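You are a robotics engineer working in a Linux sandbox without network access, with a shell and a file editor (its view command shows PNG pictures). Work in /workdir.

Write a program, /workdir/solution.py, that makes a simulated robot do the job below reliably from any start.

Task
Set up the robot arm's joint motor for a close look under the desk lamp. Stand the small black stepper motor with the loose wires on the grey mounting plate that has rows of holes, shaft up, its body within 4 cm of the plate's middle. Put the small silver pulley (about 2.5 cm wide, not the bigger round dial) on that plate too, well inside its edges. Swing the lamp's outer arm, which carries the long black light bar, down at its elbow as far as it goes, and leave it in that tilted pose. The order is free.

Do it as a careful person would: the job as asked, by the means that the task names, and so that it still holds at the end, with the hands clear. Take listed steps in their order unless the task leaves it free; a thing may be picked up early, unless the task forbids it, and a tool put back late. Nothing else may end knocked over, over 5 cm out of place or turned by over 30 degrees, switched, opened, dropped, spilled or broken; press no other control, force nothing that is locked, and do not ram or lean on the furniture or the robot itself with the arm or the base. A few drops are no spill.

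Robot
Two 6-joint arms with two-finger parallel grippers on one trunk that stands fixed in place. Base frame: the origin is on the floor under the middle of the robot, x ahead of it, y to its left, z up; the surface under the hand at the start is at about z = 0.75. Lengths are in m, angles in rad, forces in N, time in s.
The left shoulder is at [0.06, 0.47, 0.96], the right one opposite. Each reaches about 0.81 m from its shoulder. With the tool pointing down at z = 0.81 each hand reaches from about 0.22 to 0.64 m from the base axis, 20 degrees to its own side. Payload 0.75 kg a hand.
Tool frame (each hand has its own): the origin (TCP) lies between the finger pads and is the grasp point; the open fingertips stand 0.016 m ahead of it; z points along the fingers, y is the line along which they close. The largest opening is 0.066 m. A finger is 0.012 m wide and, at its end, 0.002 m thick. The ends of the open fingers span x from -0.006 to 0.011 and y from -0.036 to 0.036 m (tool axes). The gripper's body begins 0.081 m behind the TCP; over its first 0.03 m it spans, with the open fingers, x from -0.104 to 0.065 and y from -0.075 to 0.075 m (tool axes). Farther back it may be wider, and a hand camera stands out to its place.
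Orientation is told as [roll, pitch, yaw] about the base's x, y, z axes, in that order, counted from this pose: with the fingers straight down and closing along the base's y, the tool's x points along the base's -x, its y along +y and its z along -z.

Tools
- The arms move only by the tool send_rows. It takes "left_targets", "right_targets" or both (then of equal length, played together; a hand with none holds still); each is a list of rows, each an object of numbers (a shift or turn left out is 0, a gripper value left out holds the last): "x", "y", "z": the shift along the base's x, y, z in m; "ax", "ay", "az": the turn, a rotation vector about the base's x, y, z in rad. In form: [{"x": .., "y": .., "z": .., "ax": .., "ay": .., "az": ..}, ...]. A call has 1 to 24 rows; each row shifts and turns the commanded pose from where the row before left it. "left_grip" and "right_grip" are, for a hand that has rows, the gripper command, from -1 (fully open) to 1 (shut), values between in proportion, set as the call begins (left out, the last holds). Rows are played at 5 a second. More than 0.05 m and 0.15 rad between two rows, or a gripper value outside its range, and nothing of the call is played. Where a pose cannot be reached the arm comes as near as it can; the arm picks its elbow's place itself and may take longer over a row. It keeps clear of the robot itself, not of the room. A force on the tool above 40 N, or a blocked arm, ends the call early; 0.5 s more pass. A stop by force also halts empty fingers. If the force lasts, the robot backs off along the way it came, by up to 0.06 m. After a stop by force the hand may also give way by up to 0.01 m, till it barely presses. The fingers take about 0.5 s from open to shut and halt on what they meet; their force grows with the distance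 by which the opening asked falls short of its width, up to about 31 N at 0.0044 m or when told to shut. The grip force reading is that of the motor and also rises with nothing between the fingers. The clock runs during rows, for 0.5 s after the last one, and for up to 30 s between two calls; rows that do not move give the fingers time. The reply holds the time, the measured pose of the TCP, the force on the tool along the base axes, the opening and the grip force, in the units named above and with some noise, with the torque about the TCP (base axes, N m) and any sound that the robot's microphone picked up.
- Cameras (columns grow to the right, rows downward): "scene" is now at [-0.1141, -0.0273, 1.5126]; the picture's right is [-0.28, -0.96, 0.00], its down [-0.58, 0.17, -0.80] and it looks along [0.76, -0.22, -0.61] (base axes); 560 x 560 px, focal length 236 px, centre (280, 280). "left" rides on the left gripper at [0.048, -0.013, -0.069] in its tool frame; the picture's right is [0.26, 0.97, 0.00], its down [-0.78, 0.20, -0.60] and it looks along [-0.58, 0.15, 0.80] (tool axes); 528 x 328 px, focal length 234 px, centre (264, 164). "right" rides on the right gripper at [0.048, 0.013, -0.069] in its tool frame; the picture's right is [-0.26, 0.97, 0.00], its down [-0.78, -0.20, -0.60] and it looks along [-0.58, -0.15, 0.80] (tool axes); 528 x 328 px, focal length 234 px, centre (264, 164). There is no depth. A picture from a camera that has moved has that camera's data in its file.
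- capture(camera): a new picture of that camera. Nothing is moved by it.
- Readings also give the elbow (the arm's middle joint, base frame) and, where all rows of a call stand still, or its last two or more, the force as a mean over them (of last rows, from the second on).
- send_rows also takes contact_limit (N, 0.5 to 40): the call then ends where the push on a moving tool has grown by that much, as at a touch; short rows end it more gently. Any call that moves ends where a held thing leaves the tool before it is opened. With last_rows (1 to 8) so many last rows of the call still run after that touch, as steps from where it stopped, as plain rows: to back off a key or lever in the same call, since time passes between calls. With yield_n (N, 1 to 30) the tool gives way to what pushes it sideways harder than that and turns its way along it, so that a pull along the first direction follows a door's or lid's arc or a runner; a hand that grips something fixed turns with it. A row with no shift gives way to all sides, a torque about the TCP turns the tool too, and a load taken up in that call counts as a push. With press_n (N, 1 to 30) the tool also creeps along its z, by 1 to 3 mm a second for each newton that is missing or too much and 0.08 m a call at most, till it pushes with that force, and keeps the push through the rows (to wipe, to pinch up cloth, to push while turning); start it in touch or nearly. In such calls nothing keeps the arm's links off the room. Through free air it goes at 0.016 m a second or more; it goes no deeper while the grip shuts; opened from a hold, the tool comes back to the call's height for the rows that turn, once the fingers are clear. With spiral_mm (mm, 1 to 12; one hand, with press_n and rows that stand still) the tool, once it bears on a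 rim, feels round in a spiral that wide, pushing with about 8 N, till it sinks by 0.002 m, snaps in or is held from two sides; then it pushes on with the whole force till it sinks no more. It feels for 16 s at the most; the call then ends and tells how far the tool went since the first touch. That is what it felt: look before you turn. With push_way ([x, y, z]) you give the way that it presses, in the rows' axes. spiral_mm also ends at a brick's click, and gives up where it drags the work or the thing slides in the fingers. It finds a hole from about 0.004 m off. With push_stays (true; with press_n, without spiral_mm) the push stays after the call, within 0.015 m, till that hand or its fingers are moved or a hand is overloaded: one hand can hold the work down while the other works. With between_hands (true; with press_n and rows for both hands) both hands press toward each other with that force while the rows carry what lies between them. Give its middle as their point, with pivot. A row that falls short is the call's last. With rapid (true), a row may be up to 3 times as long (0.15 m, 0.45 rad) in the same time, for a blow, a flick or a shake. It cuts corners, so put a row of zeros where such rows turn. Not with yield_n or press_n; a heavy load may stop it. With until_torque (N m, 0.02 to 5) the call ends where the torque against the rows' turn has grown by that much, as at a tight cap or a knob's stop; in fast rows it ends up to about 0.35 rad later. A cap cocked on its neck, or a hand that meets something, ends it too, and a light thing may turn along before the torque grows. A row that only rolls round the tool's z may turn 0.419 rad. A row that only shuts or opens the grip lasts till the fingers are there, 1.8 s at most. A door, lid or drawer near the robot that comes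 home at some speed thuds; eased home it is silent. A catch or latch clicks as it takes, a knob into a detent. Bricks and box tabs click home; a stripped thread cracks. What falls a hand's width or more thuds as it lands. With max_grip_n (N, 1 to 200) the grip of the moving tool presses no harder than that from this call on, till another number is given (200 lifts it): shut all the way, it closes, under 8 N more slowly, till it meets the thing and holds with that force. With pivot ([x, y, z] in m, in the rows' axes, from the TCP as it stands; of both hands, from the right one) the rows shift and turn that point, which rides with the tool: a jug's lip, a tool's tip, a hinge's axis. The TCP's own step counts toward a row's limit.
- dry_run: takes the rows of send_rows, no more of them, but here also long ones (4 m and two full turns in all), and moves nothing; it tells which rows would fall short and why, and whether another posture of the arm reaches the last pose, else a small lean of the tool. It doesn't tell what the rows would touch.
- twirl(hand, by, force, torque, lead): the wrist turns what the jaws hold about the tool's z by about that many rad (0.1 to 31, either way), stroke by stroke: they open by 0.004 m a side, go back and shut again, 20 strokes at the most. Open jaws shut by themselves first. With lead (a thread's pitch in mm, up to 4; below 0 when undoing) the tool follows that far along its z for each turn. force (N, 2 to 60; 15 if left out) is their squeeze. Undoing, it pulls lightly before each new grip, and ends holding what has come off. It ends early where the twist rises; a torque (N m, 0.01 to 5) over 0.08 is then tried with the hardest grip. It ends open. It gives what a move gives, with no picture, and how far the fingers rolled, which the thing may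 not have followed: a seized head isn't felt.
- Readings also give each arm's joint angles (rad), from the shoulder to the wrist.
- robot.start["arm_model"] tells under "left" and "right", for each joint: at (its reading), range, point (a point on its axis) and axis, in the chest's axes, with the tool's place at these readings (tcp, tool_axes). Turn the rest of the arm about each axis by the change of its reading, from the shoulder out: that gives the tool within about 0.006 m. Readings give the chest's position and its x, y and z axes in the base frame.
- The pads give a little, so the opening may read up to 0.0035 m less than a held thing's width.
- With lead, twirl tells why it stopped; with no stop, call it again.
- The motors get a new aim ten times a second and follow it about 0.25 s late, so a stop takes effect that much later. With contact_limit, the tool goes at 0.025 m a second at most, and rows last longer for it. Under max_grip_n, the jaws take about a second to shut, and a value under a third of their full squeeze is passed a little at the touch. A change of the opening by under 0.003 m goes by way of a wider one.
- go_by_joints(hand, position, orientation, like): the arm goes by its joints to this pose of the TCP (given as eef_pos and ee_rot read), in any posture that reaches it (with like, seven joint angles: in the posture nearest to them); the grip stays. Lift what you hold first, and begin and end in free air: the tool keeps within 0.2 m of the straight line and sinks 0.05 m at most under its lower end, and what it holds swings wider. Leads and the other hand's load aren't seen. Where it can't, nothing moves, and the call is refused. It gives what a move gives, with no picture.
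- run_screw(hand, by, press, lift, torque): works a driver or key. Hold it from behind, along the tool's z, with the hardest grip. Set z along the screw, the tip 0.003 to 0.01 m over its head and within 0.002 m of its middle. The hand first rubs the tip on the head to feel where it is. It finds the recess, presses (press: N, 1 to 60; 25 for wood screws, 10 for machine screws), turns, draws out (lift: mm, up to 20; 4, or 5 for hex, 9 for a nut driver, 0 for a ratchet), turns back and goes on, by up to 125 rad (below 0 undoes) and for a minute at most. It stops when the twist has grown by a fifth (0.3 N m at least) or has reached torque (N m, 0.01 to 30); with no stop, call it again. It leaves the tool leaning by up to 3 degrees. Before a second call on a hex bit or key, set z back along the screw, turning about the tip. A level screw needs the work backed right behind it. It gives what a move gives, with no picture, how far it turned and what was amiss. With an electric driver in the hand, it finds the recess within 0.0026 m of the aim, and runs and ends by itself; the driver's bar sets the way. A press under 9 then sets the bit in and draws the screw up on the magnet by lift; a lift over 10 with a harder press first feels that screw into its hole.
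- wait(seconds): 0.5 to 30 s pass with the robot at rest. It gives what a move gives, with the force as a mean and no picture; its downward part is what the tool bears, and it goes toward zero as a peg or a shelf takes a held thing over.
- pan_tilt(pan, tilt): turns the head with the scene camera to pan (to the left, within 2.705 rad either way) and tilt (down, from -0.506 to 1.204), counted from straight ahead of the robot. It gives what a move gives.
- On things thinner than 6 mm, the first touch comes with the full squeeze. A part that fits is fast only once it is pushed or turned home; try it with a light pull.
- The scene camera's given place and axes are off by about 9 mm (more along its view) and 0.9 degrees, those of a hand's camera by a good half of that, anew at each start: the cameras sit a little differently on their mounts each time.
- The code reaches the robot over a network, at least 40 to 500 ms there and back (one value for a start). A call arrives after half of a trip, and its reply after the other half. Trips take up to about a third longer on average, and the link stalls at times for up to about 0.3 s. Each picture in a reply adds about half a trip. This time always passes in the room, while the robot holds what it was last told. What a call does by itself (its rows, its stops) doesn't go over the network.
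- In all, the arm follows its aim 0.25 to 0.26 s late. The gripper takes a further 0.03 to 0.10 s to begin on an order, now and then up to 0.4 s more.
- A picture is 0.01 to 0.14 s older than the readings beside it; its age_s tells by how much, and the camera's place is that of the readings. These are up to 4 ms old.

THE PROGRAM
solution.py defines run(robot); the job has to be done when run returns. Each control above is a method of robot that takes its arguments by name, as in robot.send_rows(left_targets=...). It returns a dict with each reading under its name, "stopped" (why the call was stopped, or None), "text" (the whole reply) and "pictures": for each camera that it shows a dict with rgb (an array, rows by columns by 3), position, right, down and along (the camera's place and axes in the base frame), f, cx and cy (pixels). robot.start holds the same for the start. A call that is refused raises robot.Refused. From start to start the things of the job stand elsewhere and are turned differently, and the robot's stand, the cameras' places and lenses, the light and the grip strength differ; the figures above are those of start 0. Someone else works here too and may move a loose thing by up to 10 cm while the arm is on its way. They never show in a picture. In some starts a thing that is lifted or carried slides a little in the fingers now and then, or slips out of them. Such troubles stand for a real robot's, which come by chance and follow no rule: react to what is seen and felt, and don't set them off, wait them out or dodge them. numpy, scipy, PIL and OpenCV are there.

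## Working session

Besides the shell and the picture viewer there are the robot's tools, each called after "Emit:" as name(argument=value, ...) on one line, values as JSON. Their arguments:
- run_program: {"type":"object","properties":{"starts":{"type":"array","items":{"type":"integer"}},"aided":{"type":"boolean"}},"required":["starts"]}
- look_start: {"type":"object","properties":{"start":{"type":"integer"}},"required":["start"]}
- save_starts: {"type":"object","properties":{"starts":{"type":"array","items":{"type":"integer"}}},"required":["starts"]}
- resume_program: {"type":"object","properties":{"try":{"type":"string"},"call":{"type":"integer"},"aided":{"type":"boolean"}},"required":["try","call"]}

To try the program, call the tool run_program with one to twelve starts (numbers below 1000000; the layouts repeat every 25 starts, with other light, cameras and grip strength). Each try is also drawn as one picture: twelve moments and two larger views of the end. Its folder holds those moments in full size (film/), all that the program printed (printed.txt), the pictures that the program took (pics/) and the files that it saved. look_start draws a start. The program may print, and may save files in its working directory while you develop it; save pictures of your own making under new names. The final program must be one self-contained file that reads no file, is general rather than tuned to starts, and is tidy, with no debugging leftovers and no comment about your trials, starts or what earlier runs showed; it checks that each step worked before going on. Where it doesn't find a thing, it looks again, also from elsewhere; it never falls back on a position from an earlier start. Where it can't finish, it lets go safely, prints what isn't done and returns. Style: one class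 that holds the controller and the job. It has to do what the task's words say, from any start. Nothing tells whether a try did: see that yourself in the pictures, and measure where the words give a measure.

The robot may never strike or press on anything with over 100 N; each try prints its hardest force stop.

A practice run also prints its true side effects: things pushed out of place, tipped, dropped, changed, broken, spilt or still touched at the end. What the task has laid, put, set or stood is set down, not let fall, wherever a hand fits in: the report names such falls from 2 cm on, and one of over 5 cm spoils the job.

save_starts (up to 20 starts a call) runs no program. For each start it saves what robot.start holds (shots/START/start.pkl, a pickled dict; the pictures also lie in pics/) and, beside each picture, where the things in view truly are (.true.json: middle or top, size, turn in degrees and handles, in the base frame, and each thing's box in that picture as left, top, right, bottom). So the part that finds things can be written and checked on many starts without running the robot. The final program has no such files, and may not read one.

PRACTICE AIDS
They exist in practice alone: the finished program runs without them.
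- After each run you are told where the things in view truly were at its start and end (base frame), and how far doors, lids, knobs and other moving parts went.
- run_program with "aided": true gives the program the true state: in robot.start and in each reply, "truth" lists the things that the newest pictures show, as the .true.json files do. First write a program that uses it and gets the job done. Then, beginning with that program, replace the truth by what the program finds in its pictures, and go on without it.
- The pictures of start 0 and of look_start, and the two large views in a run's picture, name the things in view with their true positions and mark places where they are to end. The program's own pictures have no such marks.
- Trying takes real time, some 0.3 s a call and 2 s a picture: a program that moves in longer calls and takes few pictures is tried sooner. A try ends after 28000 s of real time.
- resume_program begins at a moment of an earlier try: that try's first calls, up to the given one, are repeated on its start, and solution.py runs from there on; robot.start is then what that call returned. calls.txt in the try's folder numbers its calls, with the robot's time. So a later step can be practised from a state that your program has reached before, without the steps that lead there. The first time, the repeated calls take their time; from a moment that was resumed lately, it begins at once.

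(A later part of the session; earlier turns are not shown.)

Emit:
run_program(starts=[5,30,55,19,44,69], aided=true)

```text
start 5: the program crashed; ended at 25 s after 19 calls; force stops 0; side effects: pulley large is still touched; picture: runs/015_start5/film.png
truly, at the start (base frame, m): stepper motor middle [0.326, 0.137, 0.766], turned 73.0 degrees; mounting plate top [0.626, -0.097, 0.766], turned -90.0 degrees; large pulley middle [0.345, -0.177, 0.757], turned -114.0 degrees; lamp head middle [0.559, -0.298, 1.253], turned to -25.0 degrees (shut -25.0, open 25.0); bolt middle [0.3, -0.62, 0.759], turned -10.0 degrees; nut middle [0.375, -0.615, 0.754], turned -90.0 degrees; steel parts dish middle [0.36, 0.66, 0.771], turned -90.0 degrees; run switch middle [0.367, -0.711, 0.794], turned to -22.0 degrees (shut -22.0, open 22.0); bolt middle [0.29, -0.655, 0.759], turned 7.0 degrees
truly, at the end (base frame, m): stepper motor middle [0.326, 0.137, 0.766], turned 73.0 degrees; mounting plate top [0.626, -0.097, 0.766], turned -90.0 degrees; large pulley middle [0.347, -0.178, 0.757], turned -114.0 degrees; lamp head middle [0.559, -0.298, 1.253], turned to -25.0 degrees (shut -25.0, open 25.0); steel parts dish middle [0.36, 0.66, 0.771], turned -90.0 degrees; mounting plate middle [0.626, -0.097, 0.758], turned -90.0 degrees; kitchen scale tare button middle [0.284, 0.805, 0.769], slid to -0.0 (shut 0.0, open 0.002); menu key middle [0.772, -0.168, 0.78], slid to -0.0 (shut 0.0, open 0.004); right ctrl key middle [0.772, -0.191, 0.78], slid to -0.0 (shut 0.0, open 0.004); left arrow key middle [0.772, -0.218, 0.78], slid to -0.0 (shut 0.0, open 0.004); kitchen scale middle [0.37, 0.86, 0.759], turned -90.0 degrees; nut middle [0.375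, -0.615, 0.754], turned -90.0 degrees; space key middle [0.771, -0.048, 0.781], slid to -0.0 (shut 0.0, open 0.004); right shift key middle [0.791, -0.177, 0.782], slid to -0.0 (shut 0.0, open 0.004); bolt middle [0.3, -0.62, 0.759], turned -10.0 degrees; crumpled tissue middle [0.628, 0.347, 0.764]
truly, parts that move: lamp head turns from -25 (shut) to 25 (open) degrees: -25 at the start, -25 to -25 on the way, -25 at the end; run switch turns from -22 (shut) to 22 (open) degrees: -22 at the start, -22 to -22 on the way, -22 at the end; kitchen scale tare button slides from 0 (shut) to 2 (open) mm: -0 at the start, -0 to -0 on the way, -0 at the end; test disc turns from 0 (shut) to 360 (open) degrees: -0 at the start, -0 to -0 on the way, -0 at the end; system key slides from 0 (shut) to 4 (open) mm: -0 at the start, -0 to -0 on the way, -0 at the end; right alt key slides from 0 (shut) to 4 (open) mm: -0 at the start, -0 to -0 on the way, -0 at the end; down arrow key slides from 0 (shut) to 4 (open) mm: -0 at the start, -0 to -0 on the way, -0 at the end; right arrow key slides from 0 (shut) to 4 (open) mm: -0 at the start, -0 to -0 on the way, -0 at the end
Traceback (most recent call last):
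  File "solution.py", line 975, in run
    job.run()
    ~~~~~~~^^
  File "solution.py", line 890, in run
    self.work()
    ~~~~~~~~~^^
  File "solution.py", line 881, in work
    self.done[model.name] = self.done[model.name] or self.bring(model)
                                                     ~~~~~~~~~~^^^^^^^
  File "solution.py", line 950, in g
    r = f(self, *a, **k); _say(name, fmt(self, a, r)); return r
  File "solution.py", line 841, in bring
    self.transfer(model, thing)
    ~~~~~~~~~~~~~^^^^^^^^^^^^^^
  File "solution.py", line 825, in transfer
    foot = self.carry(hand, model, (thing[:3] - origin) @ axes, route, model.height - held + 0.008)
  File "solution.py", line 989, in _carry2
    T = self.T["mounting plate"]["top"]; true = np.r_[T, 0, 0, 0]
        ~~~~~~~~~~~~~~~~~~~~~~~~^^^^^^^
KeyError: 'top'

start 30: the program crashed; ended at 24 s after 19 calls; force stops 0; side effects: pulley large is still touched; picture: runs/015_start30/film.png
truly, at the start (base frame, m): stepper motor middle [0.326, 0.137, 0.766], turned 73.0 degrees; mounting plate top [0.626, -0.097, 0.766], turned -90.0 degrees; large pulley middle [0.345, -0.177, 0.757], turned -114.0 degrees; lamp head middle [0.559, -0.298, 1.253], turned to -25.0 degrees (shut -25.0, open 25.0); bolt middle [0.3, -0.62, 0.759], turned -10.0 degrees; nut middle [0.375, -0.615, 0.754], turned -90.0 degrees; steel parts dish middle [0.36, 0.66, 0.771], turned -90.0 degrees; bolt middle [0.29, -0.655, 0.759], turned 7.0 degrees
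truly, at the end (base frame, m): stepper motor middle [0.326, 0.137, 0.766], turned 73.0 degrees; mounting plate top [0.626, -0.097, 0.766], turned -90.0 degrees; large pulley middle [0.35, -0.18, 0.757], turned -113.0 degrees; lamp head middle [0.559, -0.298, 1.253], turned to -25.0 degrees (shut -25.0, open 25.0); steel parts dish middle [0.36, 0.66, 0.771], turned -90.0 degrees; mounting plate middle [0.626, -0.097, 0.758], turned -90.0 degrees; kitchen scale tare button middle [0.284, 0.805, 0.769], slid to -0.0 (shut 0.0, open 0.002); right ctrl key middle [0.772, -0.191, 0.78], slid to -0.0 (shut 0.0, open 0.004); left arrow key middle [0.772, -0.218, 0.78], slid to -0.0 (shut 0.0, open 0.004); down arrow key middle [0.772, -0.237, 0.78], slid to -0.0 (shut 0.0, open 0.004); kitchen scale middle [0.37, 0.86, 0.759], turned -90.0 degrees; space key middle [0.771, -0.048, 0.781], slid to -0.0 (shut 0.0, open 0.004); bolt middle [0.3, -0.62, 0.759], turned -10.0 degrees; crumpled tissue middle [0.628, 0.347, 0.764]
truly, parts that move: lamp head turns from -25 (shut) to 25 (open) degrees: -25 at the start, -25 to -25 on the way, -25 at the end; kitchen scale tare button slides from 0 (shut) to 2 (open) mm: -0 at the start, -0 to -0 on the way, -0 at the end; test disc turns from 0 (shut) to 360 (open) degrees: -0 at the start, -0 to -0 on the way, -0 at the end; system key slides from 0 (shut) to 4 (open) mm: -0 at the start, -0 to -0 on the way, -0 at the end; right alt key slides from 0 (shut) to 4 (open) mm: -0 at the start, -0 to -0 on the way, -0 at the end; right arrow key slides from 0 (shut) to 4 (open) mm: -0 at the start, -0 to -0 on the way, -0 at the end; down arrow key slides from 0 (shut) to 4 (open) mm: -0 at the start, -0 to -0 on the way, -0 at the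 end; space key slides from 0 (shut) to 4 (open) mm: -0 at the start, -0 to -0 on the way, -0 at the end
Traceback (most recent call last):
  File "solution.py", line 975, in run
    job.run()
    ~~~~~~~^^
  File "solution.py", line 890, in run
    self.work()
    ~~~~~~~~~^^
  File "solution.py", line 881, in work
    self.done[model.name] = self.done[model.name] or self.bring(model)
                                                     ~~~~~~~~~~^^^^^^^
  File "solution.py", line 950, in g
    r = f(self, *a, **k); _say(name, fmt(self, a, r)); return r
  File "solution.py", line 841, in bring
    self.transfer(model, thing)
    ~~~~~~~~~~~~~^^^^^^^^^^^^^^
  File "solution.py", line 825, in transfer
    foot = self.carry(hand, model, (thing[:3] - origin) @ axes, route, model.height - held + 0.008)
  File "solution.py", line 989, in _carry2
    T = self.T["mounting plate"]["top"]; true = np.r_[T, 0, 0, 0]
        ~~~~~~~~~~~~~~~~~~~~~~~~^^^^^^^
KeyError: 'top'

start 55: the program crashed; ended at 22 s after 19 calls; force stops 0; side effects: pulley large is still touched; picture: runs/015_start55/film.png
truly, at the start (base frame, m): stepper motor middle [0.326, 0.137, 0.766], turned 73.0 degrees; mounting plate top [0.626, -0.097, 0.766], turned -90.0 degrees; large pulley middle [0.345, -0.177, 0.757], turned -114.0 degrees; lamp head middle [0.559, -0.298, 1.253], turned to -25.0 degrees (shut -25.0, open 25.0); bolt middle [0.3, -0.62, 0.759], turned -10.0 degrees; nut middle [0.375, -0.615, 0.754], turned -90.0 degrees; steel parts dish middle [0.36, 0.66, 0.771], turned -90.0 degrees; bolt middle [0.29, -0.655, 0.759], turned 7.0 degrees
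truly, at the end (base frame, m): stepper motor middle [0.326, 0.137, 0.766], turned 73.0 degrees; mounting plate top [0.626, -0.097, 0.766], turned -90.0 degrees; large pulley middle [0.347, -0.178, 0.757], turned -114.0 degrees; lamp head middle [0.559, -0.298, 1.253], turned to -25.0 degrees (shut -25.0, open 25.0); steel parts dish middle [0.36, 0.66, 0.771], turned -90.0 degrees; mounting plate middle [0.626, -0.097, 0.758], turned -90.0 degrees; kitchen scale tare button middle [0.284, 0.805, 0.769], slid to -0.0 (shut 0.0, open 0.002); menu key middle [0.772, -0.168, 0.78], slid to -0.0 (shut 0.0, open 0.004); right ctrl key middle [0.772, -0.191, 0.78], slid to -0.0 (shut 0.0, open 0.004); left arrow key middle [0.772, -0.218, 0.78], slid to -0.0 (shut 0.0, open 0.004); kitchen scale middle [0.37, 0.86, 0.759], turned -90.0 degrees; space key middle [0.771, -0.048, 0.781], slid to -0.0 (shut 0.0, open 0.004); right shift key middle [0.791, -0.177, 0.782], slid to -0.0 (shut 0.0, open 0.004); bolt middle [0.3, -0.62, 0.759], turned -10.0 degrees; crumpled tissue middle [0.628, 0.347, 0.764]
truly, parts that move: lamp head turns from -25 (shut) to 25 (open) degrees: -25 at the start, -25 to -25 on the way, -25 at the end; kitchen scale tare button slides from 0 (shut) to 2 (open) mm: -0 at the start, -0 to -0 on the way, -0 at the end; test disc turns from 0 (shut) to 360 (open) degrees: -0 at the start, -0 to -0 on the way, -0 at the end; system key slides from 0 (shut) to 4 (open) mm: -0 at the start, -0 to -0 on the way, -0 at the end; right arrow key slides from 0 (shut) to 4 (open) mm: -0 at the start, -0 to -0 on the way, -0 at the end; right alt key slides from 0 (shut) to 4 (open) mm: -0 at the start, -0 to -0 on the way, -0 at the end; down arrow key slides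 from 0 (shut) to 4 (open) mm: -0 at the start, -0 to -0 on the way, -0 at the end; right shift key slides from 0 (shut) to 4 (open) mm: -0 at the start, -0 to -0 on the way, -0 at the end
Traceback (most recent call last):
  File "solution.py", line 975, in run
    job.run()
    ~~~~~~~^^
  File "solution.py", line 890, in run
    self.work()
    ~~~~~~~~~^^
  File "solution.py", line 881, in work
    self.done[model.name] = self.done[model.name] or self.bring(model)
                                                     ~~~~~~~~~~^^^^^^^
  File "solution.py", line 950, in g
    r = f(self, *a, **k); _say(name, fmt(self, a, r)); return r
  File "solution.py", line 841, in bring
    self.transfer(model, thing)
    ~~~~~~~~~~~~~^^^^^^^^^^^^^^
  File "solution.py", line 825, in transfer
    foot = self.carry(hand, model, (thing[:3] - origin) @ axes, route, model.height - held + 0.008)
  File "solution.py", line 989, in _carry2
    T = self.T["mounting plate"]["top"]; true = np.r_[T, 0, 0, 0]
        ~~~~~~~~~~~~~~~~~~~~~~~~^^^^^^^
KeyError: 'top'

start 19: the program crashed; ended at 24 s after 19 calls; force stops 0; side effects: pulley large is still touched; picture: runs/015_start19/film.png
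truly, at the start (base frame, m): stepper motor middle [0.428, 0.082, 0.766], turned 110.0 degrees; mounting plate top [0.626, -0.097, 0.766], turned -90.0 degrees; large pulley middle [0.477, -0.221, 0.757], turned 157.0 degrees; lamp head middle [0.559, -0.298, 1.253], turned to -25.0 degrees (shut -25.0, open 25.0); bolt middle [0.3, -0.62, 0.759], turned -10.0 degrees; nut middle [0.375, -0.615, 0.754], turned -90.0 degrees; bolt middle [0.29, -0.655, 0.759], turned 7.0 degrees; steel parts dish middle [0.36, 0.66, 0.771], turned -90.0 degrees; nut middle [0.385, -0.645, 0.754], turned -70.0 degrees
truly, at the end (base frame, m): stepper motor middle [0.428, 0.082, 0.766], turned 110.0 degrees; mounting plate top [0.626, -0.097, 0.766], turned -90.0 degrees; large pulley middle [0.478, -0.222, 0.757], turned 158.0 degrees; lamp head middle [0.559, -0.298, 1.253], turned to -25.0 degrees (shut -25.0, open 25.0); mounting plate middle [0.626, -0.097, 0.758], turned -90.0 degrees; barrel plug middle [0.693, -0.303, 0.755], turned -101.0 degrees; steel parts dish middle [0.36, 0.66, 0.771], turned -90.0 degrees; left arrow key middle [0.772, -0.218, 0.78], slid to -0.0 (shut 0.0, open 0.004); down arrow key middle [0.772, -0.237, 0.78], slid to -0.0 (shut 0.0, open 0.004); right arrow key middle [0.772, -0.256, 0.78], slid to -0.0 (shut 0.0, open 0.004); up arrow key middle [0.791, -0.236, 0.782], slid to -0.0 (shut 0.0, open 0.004); space key middle [0.771, -0.048, 0.781], slid to -0.0 (shut 0.0, open 0.004); delete key middle [0.829, -0.217, 0.784], slid to -0.0 (shut 0.0, open 0.004); end key middle [0.829, -0.236, 0.784], slid to -0.0 (shut 0.0, open 0.004); page down key middle [0.829, -0.255, 0.784], slid to -0.0 (shut 0.0, open 0.004); home key middle [0.848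, -0.236, 0.786], slid to -0.0 (shut 0.0, open 0.004)
truly, parts that move: lamp head turns from -25 (shut) to 25 (open) degrees: -25 at the start, -25 to -25 on the way, -25 at the end; kitchen scale tare button slides from 0 (shut) to 2 (open) mm: -0 at the start, -0 to -0 on the way, -0 at the end; test disc turns from 0 (shut) to 360 (open) degrees: -0 at the start, -0 to -0 on the way, -0 at the end; right alt key slides from 0 (shut) to 4 (open) mm: -0 at the start, -0 to -0 on the way, -0 at the end; comma key slides from 0 (shut) to 4 (open) mm: -0 at the start, -0 to -0 on the way, -0 at the end; space key slides from 0 (shut) to 4 (open) mm: -0 at the start, -0 to -0 on the way, -0 at the end; letter m key slides from 0 (shut) to 4 (open) mm: -0 at the start, -0 to -0 on the way, -0 at the end; letter n key slides from 0 (shut) to 4 (open) mm: -0 at the start, -0 to -0 on the way, -0 at the end
Traceback (most recent call last):
  File "solution.py", line 975, in run
    job.run()
    ~~~~~~~^^
  File "solution.py", line 890, in run
    self.work()
    ~~~~~~~~~^^
  File "solution.py", line 881, in work
    self.done[model.name] = self.done[model.name] or self.bring(model)
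                                                     ~~~~~~~~~~^^^^^^^
  File "solution.py", line 950, in g
    r = f(self, *a, **k); _say(name, fmt(self, a, r)); return r
  File "solution.py", line 841, in bring
    self.transfer(model, thing)
    ~~~~~~~~~~~~~^^^^^^^^^^^^^^
  File "solution.py", line 825, in transfer
    foot = self.carry(hand, model, (thing[:3] - origin) @ axes, route, model.height - held + 0.008)
  File "solution.py", line 989, in _carry2
    T = self.T["mounting plate"]["top"]; true = np.r_[T, 0, 0, 0]
        ~~~~~~~~~~~~~~~~~~~~~~~~^^^^^^^
KeyError: 'top'

start 44: the program crashed; ended at 23 s after 19 calls; force stops 0; side effects: pulley large is still touched; picture: runs/015_start44/film.png
truly, at the start (base frame, m): stepper motor middle [0.428, 0.082, 0.766], turned 110.0 degrees; mounting plate top [0.626, -0.097, 0.766], turned -90.0 degrees; large pulley middle [0.477, -0.221, 0.757], turned 157.0 degrees; lamp head middle [0.559, -0.298, 1.253], turned to -25.0 degrees (shut -25.0, open 25.0); bolt middle [0.3, -0.62, 0.759], turned -10.0 degrees; nut middle [0.375, -0.615, 0.754], turned -90.0 degrees; bolt middle [0.29, -0.655, 0.759], turned 7.0 degrees; steel parts dish middle [0.36, 0.66, 0.771], turned -90.0 degrees; nut middle [0.385, -0.645, 0.754], turned -70.0 degrees
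truly, at the end (base frame, m): stepper motor middle [0.428, 0.082, 0.766], turned 110.0 degrees; mounting plate top [0.626, -0.097, 0.766], turned -90.0 degrees; large pulley middle [0.479, -0.221, 0.758], turned 157.0 degrees; lamp head middle [0.559, -0.298, 1.253], turned to -25.0 degrees (shut -25.0, open 25.0); mounting plate middle [0.626, -0.097, 0.758], turned -90.0 degrees; barrel plug middle [0.693, -0.303, 0.755], turned -101.0 degrees; steel parts dish middle [0.36, 0.66, 0.771], turned -90.0 degrees; left arrow key middle [0.772, -0.218, 0.78], slid to -0.0 (shut 0.0, open 0.004); down arrow key middle [0.772, -0.237, 0.78], slid to -0.0 (shut 0.0, open 0.004); right ctrl key middle [0.772, -0.191, 0.78], slid to -0.0 (shut 0.0, open 0.004); menu key middle [0.772, -0.168, 0.78], slid to -0.0 (shut 0.0, open 0.004); system key middle [0.772, -0.144, 0.78], slid to -0.0 (shut 0.0, open 0.004); right alt key middle [0.772, -0.12, 0.78], slid to -0.0 (shut 0.0, open 0.004); up arrow key middle [0.791, -0.236, 0.782], slid to -0.0 (shut 0.0, open 0.004); right shift key middle [0.791, -0.177, 0.782], slid to -0.0 (shut 0.0, open 0.004); dot key middle [0.791, -0.122, 0.782], slid to -0.0 (shut 0.0, open 0.004)
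truly, parts that move: lamp head turns from -25 (shut) to 25 (open) degrees: -25 at the start, -25 to -25 on the way, -25 at the end; kitchen scale tare button slides from 0 (shut) to 2 (open) mm: -0 at the start, -0 to -0 on the way, -0 at the end; test disc turns from 0 (shut) to 360 (open) degrees: -0 at the start, -0 to -0 on the way, -0 at the end; right shift key slides from 0 (shut) to 4 (open) mm: -0 at the start, -0 to -0 on the way, -0 at the end; upper door latch turns from 0 (shut) to 90 (open) degrees: 0 at the start, 0 to 0 on the way, 0 at the end; space key slides from 0 (shut) to 4 (open) mm: -0 at the start, -0 to -0 on the way, -0 at the end; letter j key slides from 0 (shut) to 4 (open) mm: -0 at the start, -0 to -0 on the way, -0 at the end; letter y key slides from 0 (shut) to 4 (open) mm: -0 at the start, -0 to -0 on the way, -0 at the end
Traceback (most recent call last):
  File "solution.py", line 975, in run
    job.run()
    ~~~~~~~^^
  File "solution.py", line 890, in run
    self.work()
    ~~~~~~~~~^^
  File "solution.py", line 881, in work
    self.done[model.name] = self.done[model.name] or self.bring(model)
                                                     ~~~~~~~~~~^^^^^^^
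  File "solution.py", line 950, in g
    r = f(self, *a, **k); _say(name, fmt(self, a, r)); return r
  File "solution.py", line 841, in bring
    self.transfer(model, thing)
    ~~~~~~~~~~~~~^^^^^^^^^^^^^^
  File "solution.py", line 825, in transfer
    foot = self.carry(hand, model, (thing[:3] - origin) @ axes, route, model.height - held + 0.008)
  File "solution.py", line 989, in _carry2
    T = self.T["mounting plate"]["top"]; true = np.r_[T, 0, 0, 0]
        ~~~~~~~~~~~~~~~~~~~~~~~~^^^^^^^
KeyError: 'top'

start 69: the program crashed; ended at 25 s after 19 calls; force stops 0; side effects: pulley large is still touched; picture: runs/015_start69/film.png
truly, at the start (base frame, m): stepper motor middle [0.428, 0.082, 0.766], turned 110.0 degrees; mounting plate top [0.626, -0.097, 0.766], turned -90.0 degrees; large pulley middle [0.477, -0.221, 0.757], turned 157.0 degrees; lamp head middle [0.559, -0.298, 1.253], turned to -25.0 degrees (shut -25.0, open 25.0); bolt middle [0.3, -0.62, 0.759], turned -10.0 degrees; nut middle [0.375, -0.615, 0.754], turned -90.0 degrees; bolt middle [0.29, -0.655, 0.759], turned 7.0 degrees; steel parts dish middle [0.36, 0.66, 0.771], turned -90.0 degrees; nut middle [0.385, -0.645, 0.754], turned -70.0 degrees
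truly, at the end (base frame, m): stepper motor middle [0.428, 0.082, 0.766], turned 110.0 degrees; mounting plate top [0.626, -0.097, 0.766], turned -90.0 degrees; large pulley middle [0.479, -0.223, 0.758], turned 158.0 degrees; lamp head middle [0.559, -0.298, 1.253], turned to -25.0 degrees (shut -25.0, open 25.0); mounting plate middle [0.626, -0.097, 0.758], turned -90.0 degrees; barrel plug middle [0.693, -0.303, 0.755], turned -101.0 degrees; steel parts dish middle [0.36, 0.66, 0.771], turned -90.0 degrees; left arrow key middle [0.772, -0.218, 0.78], slid to -0.0 (shut 0.0, open 0.004); down arrow key middle [0.772, -0.237, 0.78], slid to -0.0 (shut 0.0, open 0.004); right ctrl key middle [0.772, -0.191, 0.78], slid to -0.0 (shut 0.0, open 0.004); menu key middle [0.772, -0.168, 0.78], slid to -0.0 (shut 0.0, open 0.004); system key middle [0.772, -0.144, 0.78], slid to -0.0 (shut 0.0, open 0.004); right alt key middle [0.772, -0.12, 0.78], slid to -0.0 (shut 0.0, open 0.004); up arrow key middle [0.791, -0.236, 0.782], slid to -0.0 (shut 0.0, open 0.004); right shift key middle [0.791, -0.177, 0.782], slid to -0.0 (shut 0.0, open 0.004); dot key middle [0.791, -0.122, 0.782], slid to -0.0 (shut 0.0, open 0.004)
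truly, parts that move: lamp head turns from -25 (shut) to 25 (open) degrees: -25 at the start, -25 to -25 on the way, -25 at the end; kitchen scale tare button slides from 0 (shut) to 2 (open) mm: -0 at the start, -0 to -0 on the way, -0 at the end; test disc turns from 0 (shut) to 360 (open) degrees: -0 at the start, -0 to -0 on the way, -0 at the end; upper door latch turns from 0 (shut) to 90 (open) degrees: 0 at the start, 0 to 0 on the way, 0 at the end; space key slides from 0 (shut) to 4 (open) mm: -0 at the start, -0 to -0 on the way, -0 at the end; left arrow key slides from 0 (shut) to 4 (open) mm: -0 at the start, -0 to -0 on the way, -0 at the end; down arrow key slides from 0 (shut) to 4 (open) mm: -0 at the start, -0 to -0 on the way, -0 at the end; right arrow key slides from 0 (shut) to 4 (open) mm: -0 at the start, -0 to -0 on the way, -0 at the end
Traceback (most recent call last):
  File "solution.py", line 975, in run
    job.run()
    ~~~~~~~^^
  File "solution.py", line 890, in run
    self.work()
    ~~~~~~~~~^^
  File "solution.py", line 881, in work
    self.done[model.name] = self.done[model.name] or self.bring(model)
                                                     ~~~~~~~~~~^^^^^^^
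  File "solution.py", line 950, in g
    r = f(self, *a, **k); _say(name, fmt(self, a, r)); return r
  File "solution.py", line 841, in bring
    self.transfer(model, thing)
    ~~~~~~~~~~~~~^^^^^^^^^^^^^^
  File "solution.py", line 825, in transfer
    foot = self.carry(hand, model, (thing[:3] - origin) @ axes, route, model.height - held + 0.008)
  File "solution.py", line 989, in _carry2
    T = self.T["mounting plate"]["top"]; true = np.r_[T, 0, 0, 0]
        ~~~~~~~~~~~~~~~~~~~~~~~~^^^^^^^
KeyError: 'top'
```

```bash
cd /workdir; wc -l dev/main.py dev/tail.py dev/rim.py; cat dev/build.sh; cat dev/sum.sh; cat dev/rim.py; cat dev/tail.py
```

```text
  901 dev/main.py
   79 dev/tail.py
   16 dev/rim.py
  996 total
cd /workdir/dev; if [ "$1" = final ]; then cp main.py ../solution.py; else cat main.py tail.py > ../solution.py; fi; python -m py_compile ../solution.py
for d in /workdir/runs/$1_start*; do echo "== $(basename $d)"; grep -E "plan|LOST|DROPPED|FAILED|STOPPED|SHORT|None|False|bar seen|Error|Trace" $d/dbg.txt | grep -v "true None$" | cut -c1-${2:-150}; grep -E "find .*-> None" $d/dbg.txt | grep "true None$" | cut -c1-150; done

# practice: let things fall at the rim, to see how they come to lie
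_carry, _N = Job.carry, {"motor": 0, "pulley": 0}
def _carry2(self, hand, model, foot, route, may):
    if inside(self.plate, route[-1].at) < 0 or _N[model.name]:
        return _carry(self, hand, model, foot, route, may)
    _N[model.name] += 1
    rng = np.random.default_rng(int(self.robot.start["pictures"]["scene"]["rgb"].sum()) + len(model.name))
    T = self.T["mounting plate"]["top"]; true = np.r_[T, 0, 0, 0]
    want = rng.uniform(-0.012, 0.002) if model is MOTOR else rng.uniform(-0.008, 0.002)
    p = min((between(route[0], route[-1], k / 200) for k in range(201)), key=lambda p: abs(inside(true, p.at - [0.004, 0, 0]) - want))
    _carry(self, hand, model, foot, [route[0], p], may)
    self.grip(hand, model.opening); self.look(hand); _say("RELEASED", want, _truth(model.name))
    return None
Job.carry = _carry2
Job.swing_lamp = lambda self: True


# ---- development logging
import pickle as _pk, time as _time, traceback as _tb
_F = open("dbg.txt", "w"); _LOG = []; _DRY = []; _J = [None]
def _say(*a):
    print(f"{_J[0].state['t']:6.1f}", *a, file=_F, flush=True)
def _r(v, k=1000): return None if v is None else np.round(np.asarray(v, float) * k).astype(int).tolist()
def _truth(name):
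    T = _J[0].T
    if name == "motor" and "stepper motor" in T:
        m = T["stepper motor"]; at = np.array(m["centre"]) + yaw(np.radians(m["yaw"] - 1)) @ [-0.053, -0.014, 0]
        return _r(np.r_[at[:2], m["foot_top_z"][0]]), m["yaw"], m["tilt"]
    if name == "pulley" and "large pulley" in T:
        m = T["large pulley"]; return _r(np.r_[m["centre"][:2], m["foot_top_z"][0]]), m["tilt"]
_view_of = view_of
def view_of(p):
    v = _view_of(p); v.rgb = p["rgb"]; return v
_find, _fit, _sup = find, fit, []
def fit(*a):
    r = _fit(*a); _sup.append(r[1]); return r
def find(view, model, near, radius, *a):
    _sup.clear(); r = _find(view, model, near, radius, *a)
    _say("  find", model.name, "near", _r(near), "->", _r(r), "sup", round(max(_sup[:10]), 2), "true", _truth(model.name))
    _LOG.append(dict(t=_J[0].state["t"], kind=model.name, view={k: v for k, v in vars(view).items() if k != "lab"}, near=near, radius=radius, state=r, true=_truth(model.name)))
    return r
_spots = spots
def spots(view, model, plate):
    r = _spots(view, model, plate); _say("  spots", model.name, [_r(p) for p in r], "plate", _r(plate[:4]))
    _LOG.append(dict(t=_J[0].state["t"], kind="scene", view={k: v for k, v in vars(view).items() if k != "lab"}, plate=plate.copy(), spots=r))
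    return r
_swung = swung
class _Rob:
    def __init__(s, r): s.r = r
    def __getattr__(s, k):
        f = getattr(s.r, k)
        if k not in ("capture", "send_rows", "dry_run"): return f
        def g(**kw):
            rep = f(**kw)
            for t in rep.get("truth") or []: _J[0].T[t["name"]] = t
            if k == "send_rows" and rep["stopped"]: _say("STOPPED", rep["stopped"])
            if k == "send_rows" and "reach" in rep["text"]: _say("SHORT", [l for l in rep["text"].split("\n") if "reach" in l])
            if k == "dry_run" and "short" in rep["text"]: _DRY.append(rep["text"])
            return rep
        return g
def _wrapm(name, fmt):
    f = getattr(Job, name)
    def g(self, *a, **k):
        r = f(self, *a, **k); _say(name, fmt(self, a, r)); return r
    setattr(Job, name, g)
def _p(p): return f"{_r(p.at)} h{p.heading:.2f} t{p.tilt:.2f}" + (f" r{p.roll:.2f}" if abs(p.roll) > 0.05 else "")
_wrapm("move", lambda s, a, r: f"{a[0][0]} {_p(a[-1])} e{_r(s.tool(a[0])[0] - a[-1].at)} F{s.state[a[0] + '_force']} o{s.state[a[0] + '_opening']} {'' if r else 'FAILED'}")
_wrapm("grip", lambda s, a, r: f"{a} {s.state[a[0] + '_opening']}")
_wrapm("plan", lambda s, a, r: f"{a[0].name} {r[0]} {_p(r[1])} -> {_p(r[2])} held {r[3]:.3f} dry {len(_DRY)} {_DRY.clear() or ''}")
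_wrapm("approach", lambda s, a, r: "LOST" + " blocked" * len(s.blocked) if r is None else f"miss {_r((r[:3] + a[4] * UP - s.tool(a[0])[0]) @ s.tool(a[0])[1] - PAD)}")
_wrapm("carry", lambda s, a, r: "DROPPED" if r is None else f"foot {_r(r)}")
_wrapm("confirm", lambda s, a, r: f"{a[0].name} {r} plate {_r(s.plate[:4])} true {s.T.get('mounting plate', {}).get('top')}")
_wrapm("find_fixtures", lambda s, a, r: f"bar {_r(s.bar)} mounts {[_r(m) for m in s.mounts.values()]} {s.T.get('lamp head', {}).get('handles')}")
_wrapm("swing_lamp", lambda s, a, r: f"{r} {[s.T.get('lamp head', {}).get(k) for k in ('now', 'centre', 'pivot')]}")
_wrapm("bring", lambda s, a, r: f"{a[0].name} {r}")
_feel = Job.feel
def _feel2(self, hand, way, *a):
    tr = []
    def w(at): tr.append((at, self.state[hand + "_force"][2])); return way(at)
    r = _feel(self, hand, w, *a)
    _say("feel", r, _r(tr[0][0]), [round(float(1000 * (a[0] - b[0])[2]), 1) for a, b in zip(tr, tr[1:])], "Fz", tr[-1][1], "->", _r(self.tool(hand)[0])); return r
Job.feel = _feel2
_sb = swing_between
def swing_between(*a):
    r = _sb(*a); _say("  bar seen at", np.degrees(r)); return r
def run(robot):
    job = _J[0] = Job(_Rob(robot)); job.T = {t["name"]: t for t in robot.start.get("truth") or []}
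    try:
        job.run()
    except Exception:
        _say(_tb.format_exc()); raise
    finally:
        for e in _LOG: e["view"]["free"] = e["view"]["free"].astype(np.uint8)
        _pk.dump(_LOG, open("log.pkl", "wb"))
```

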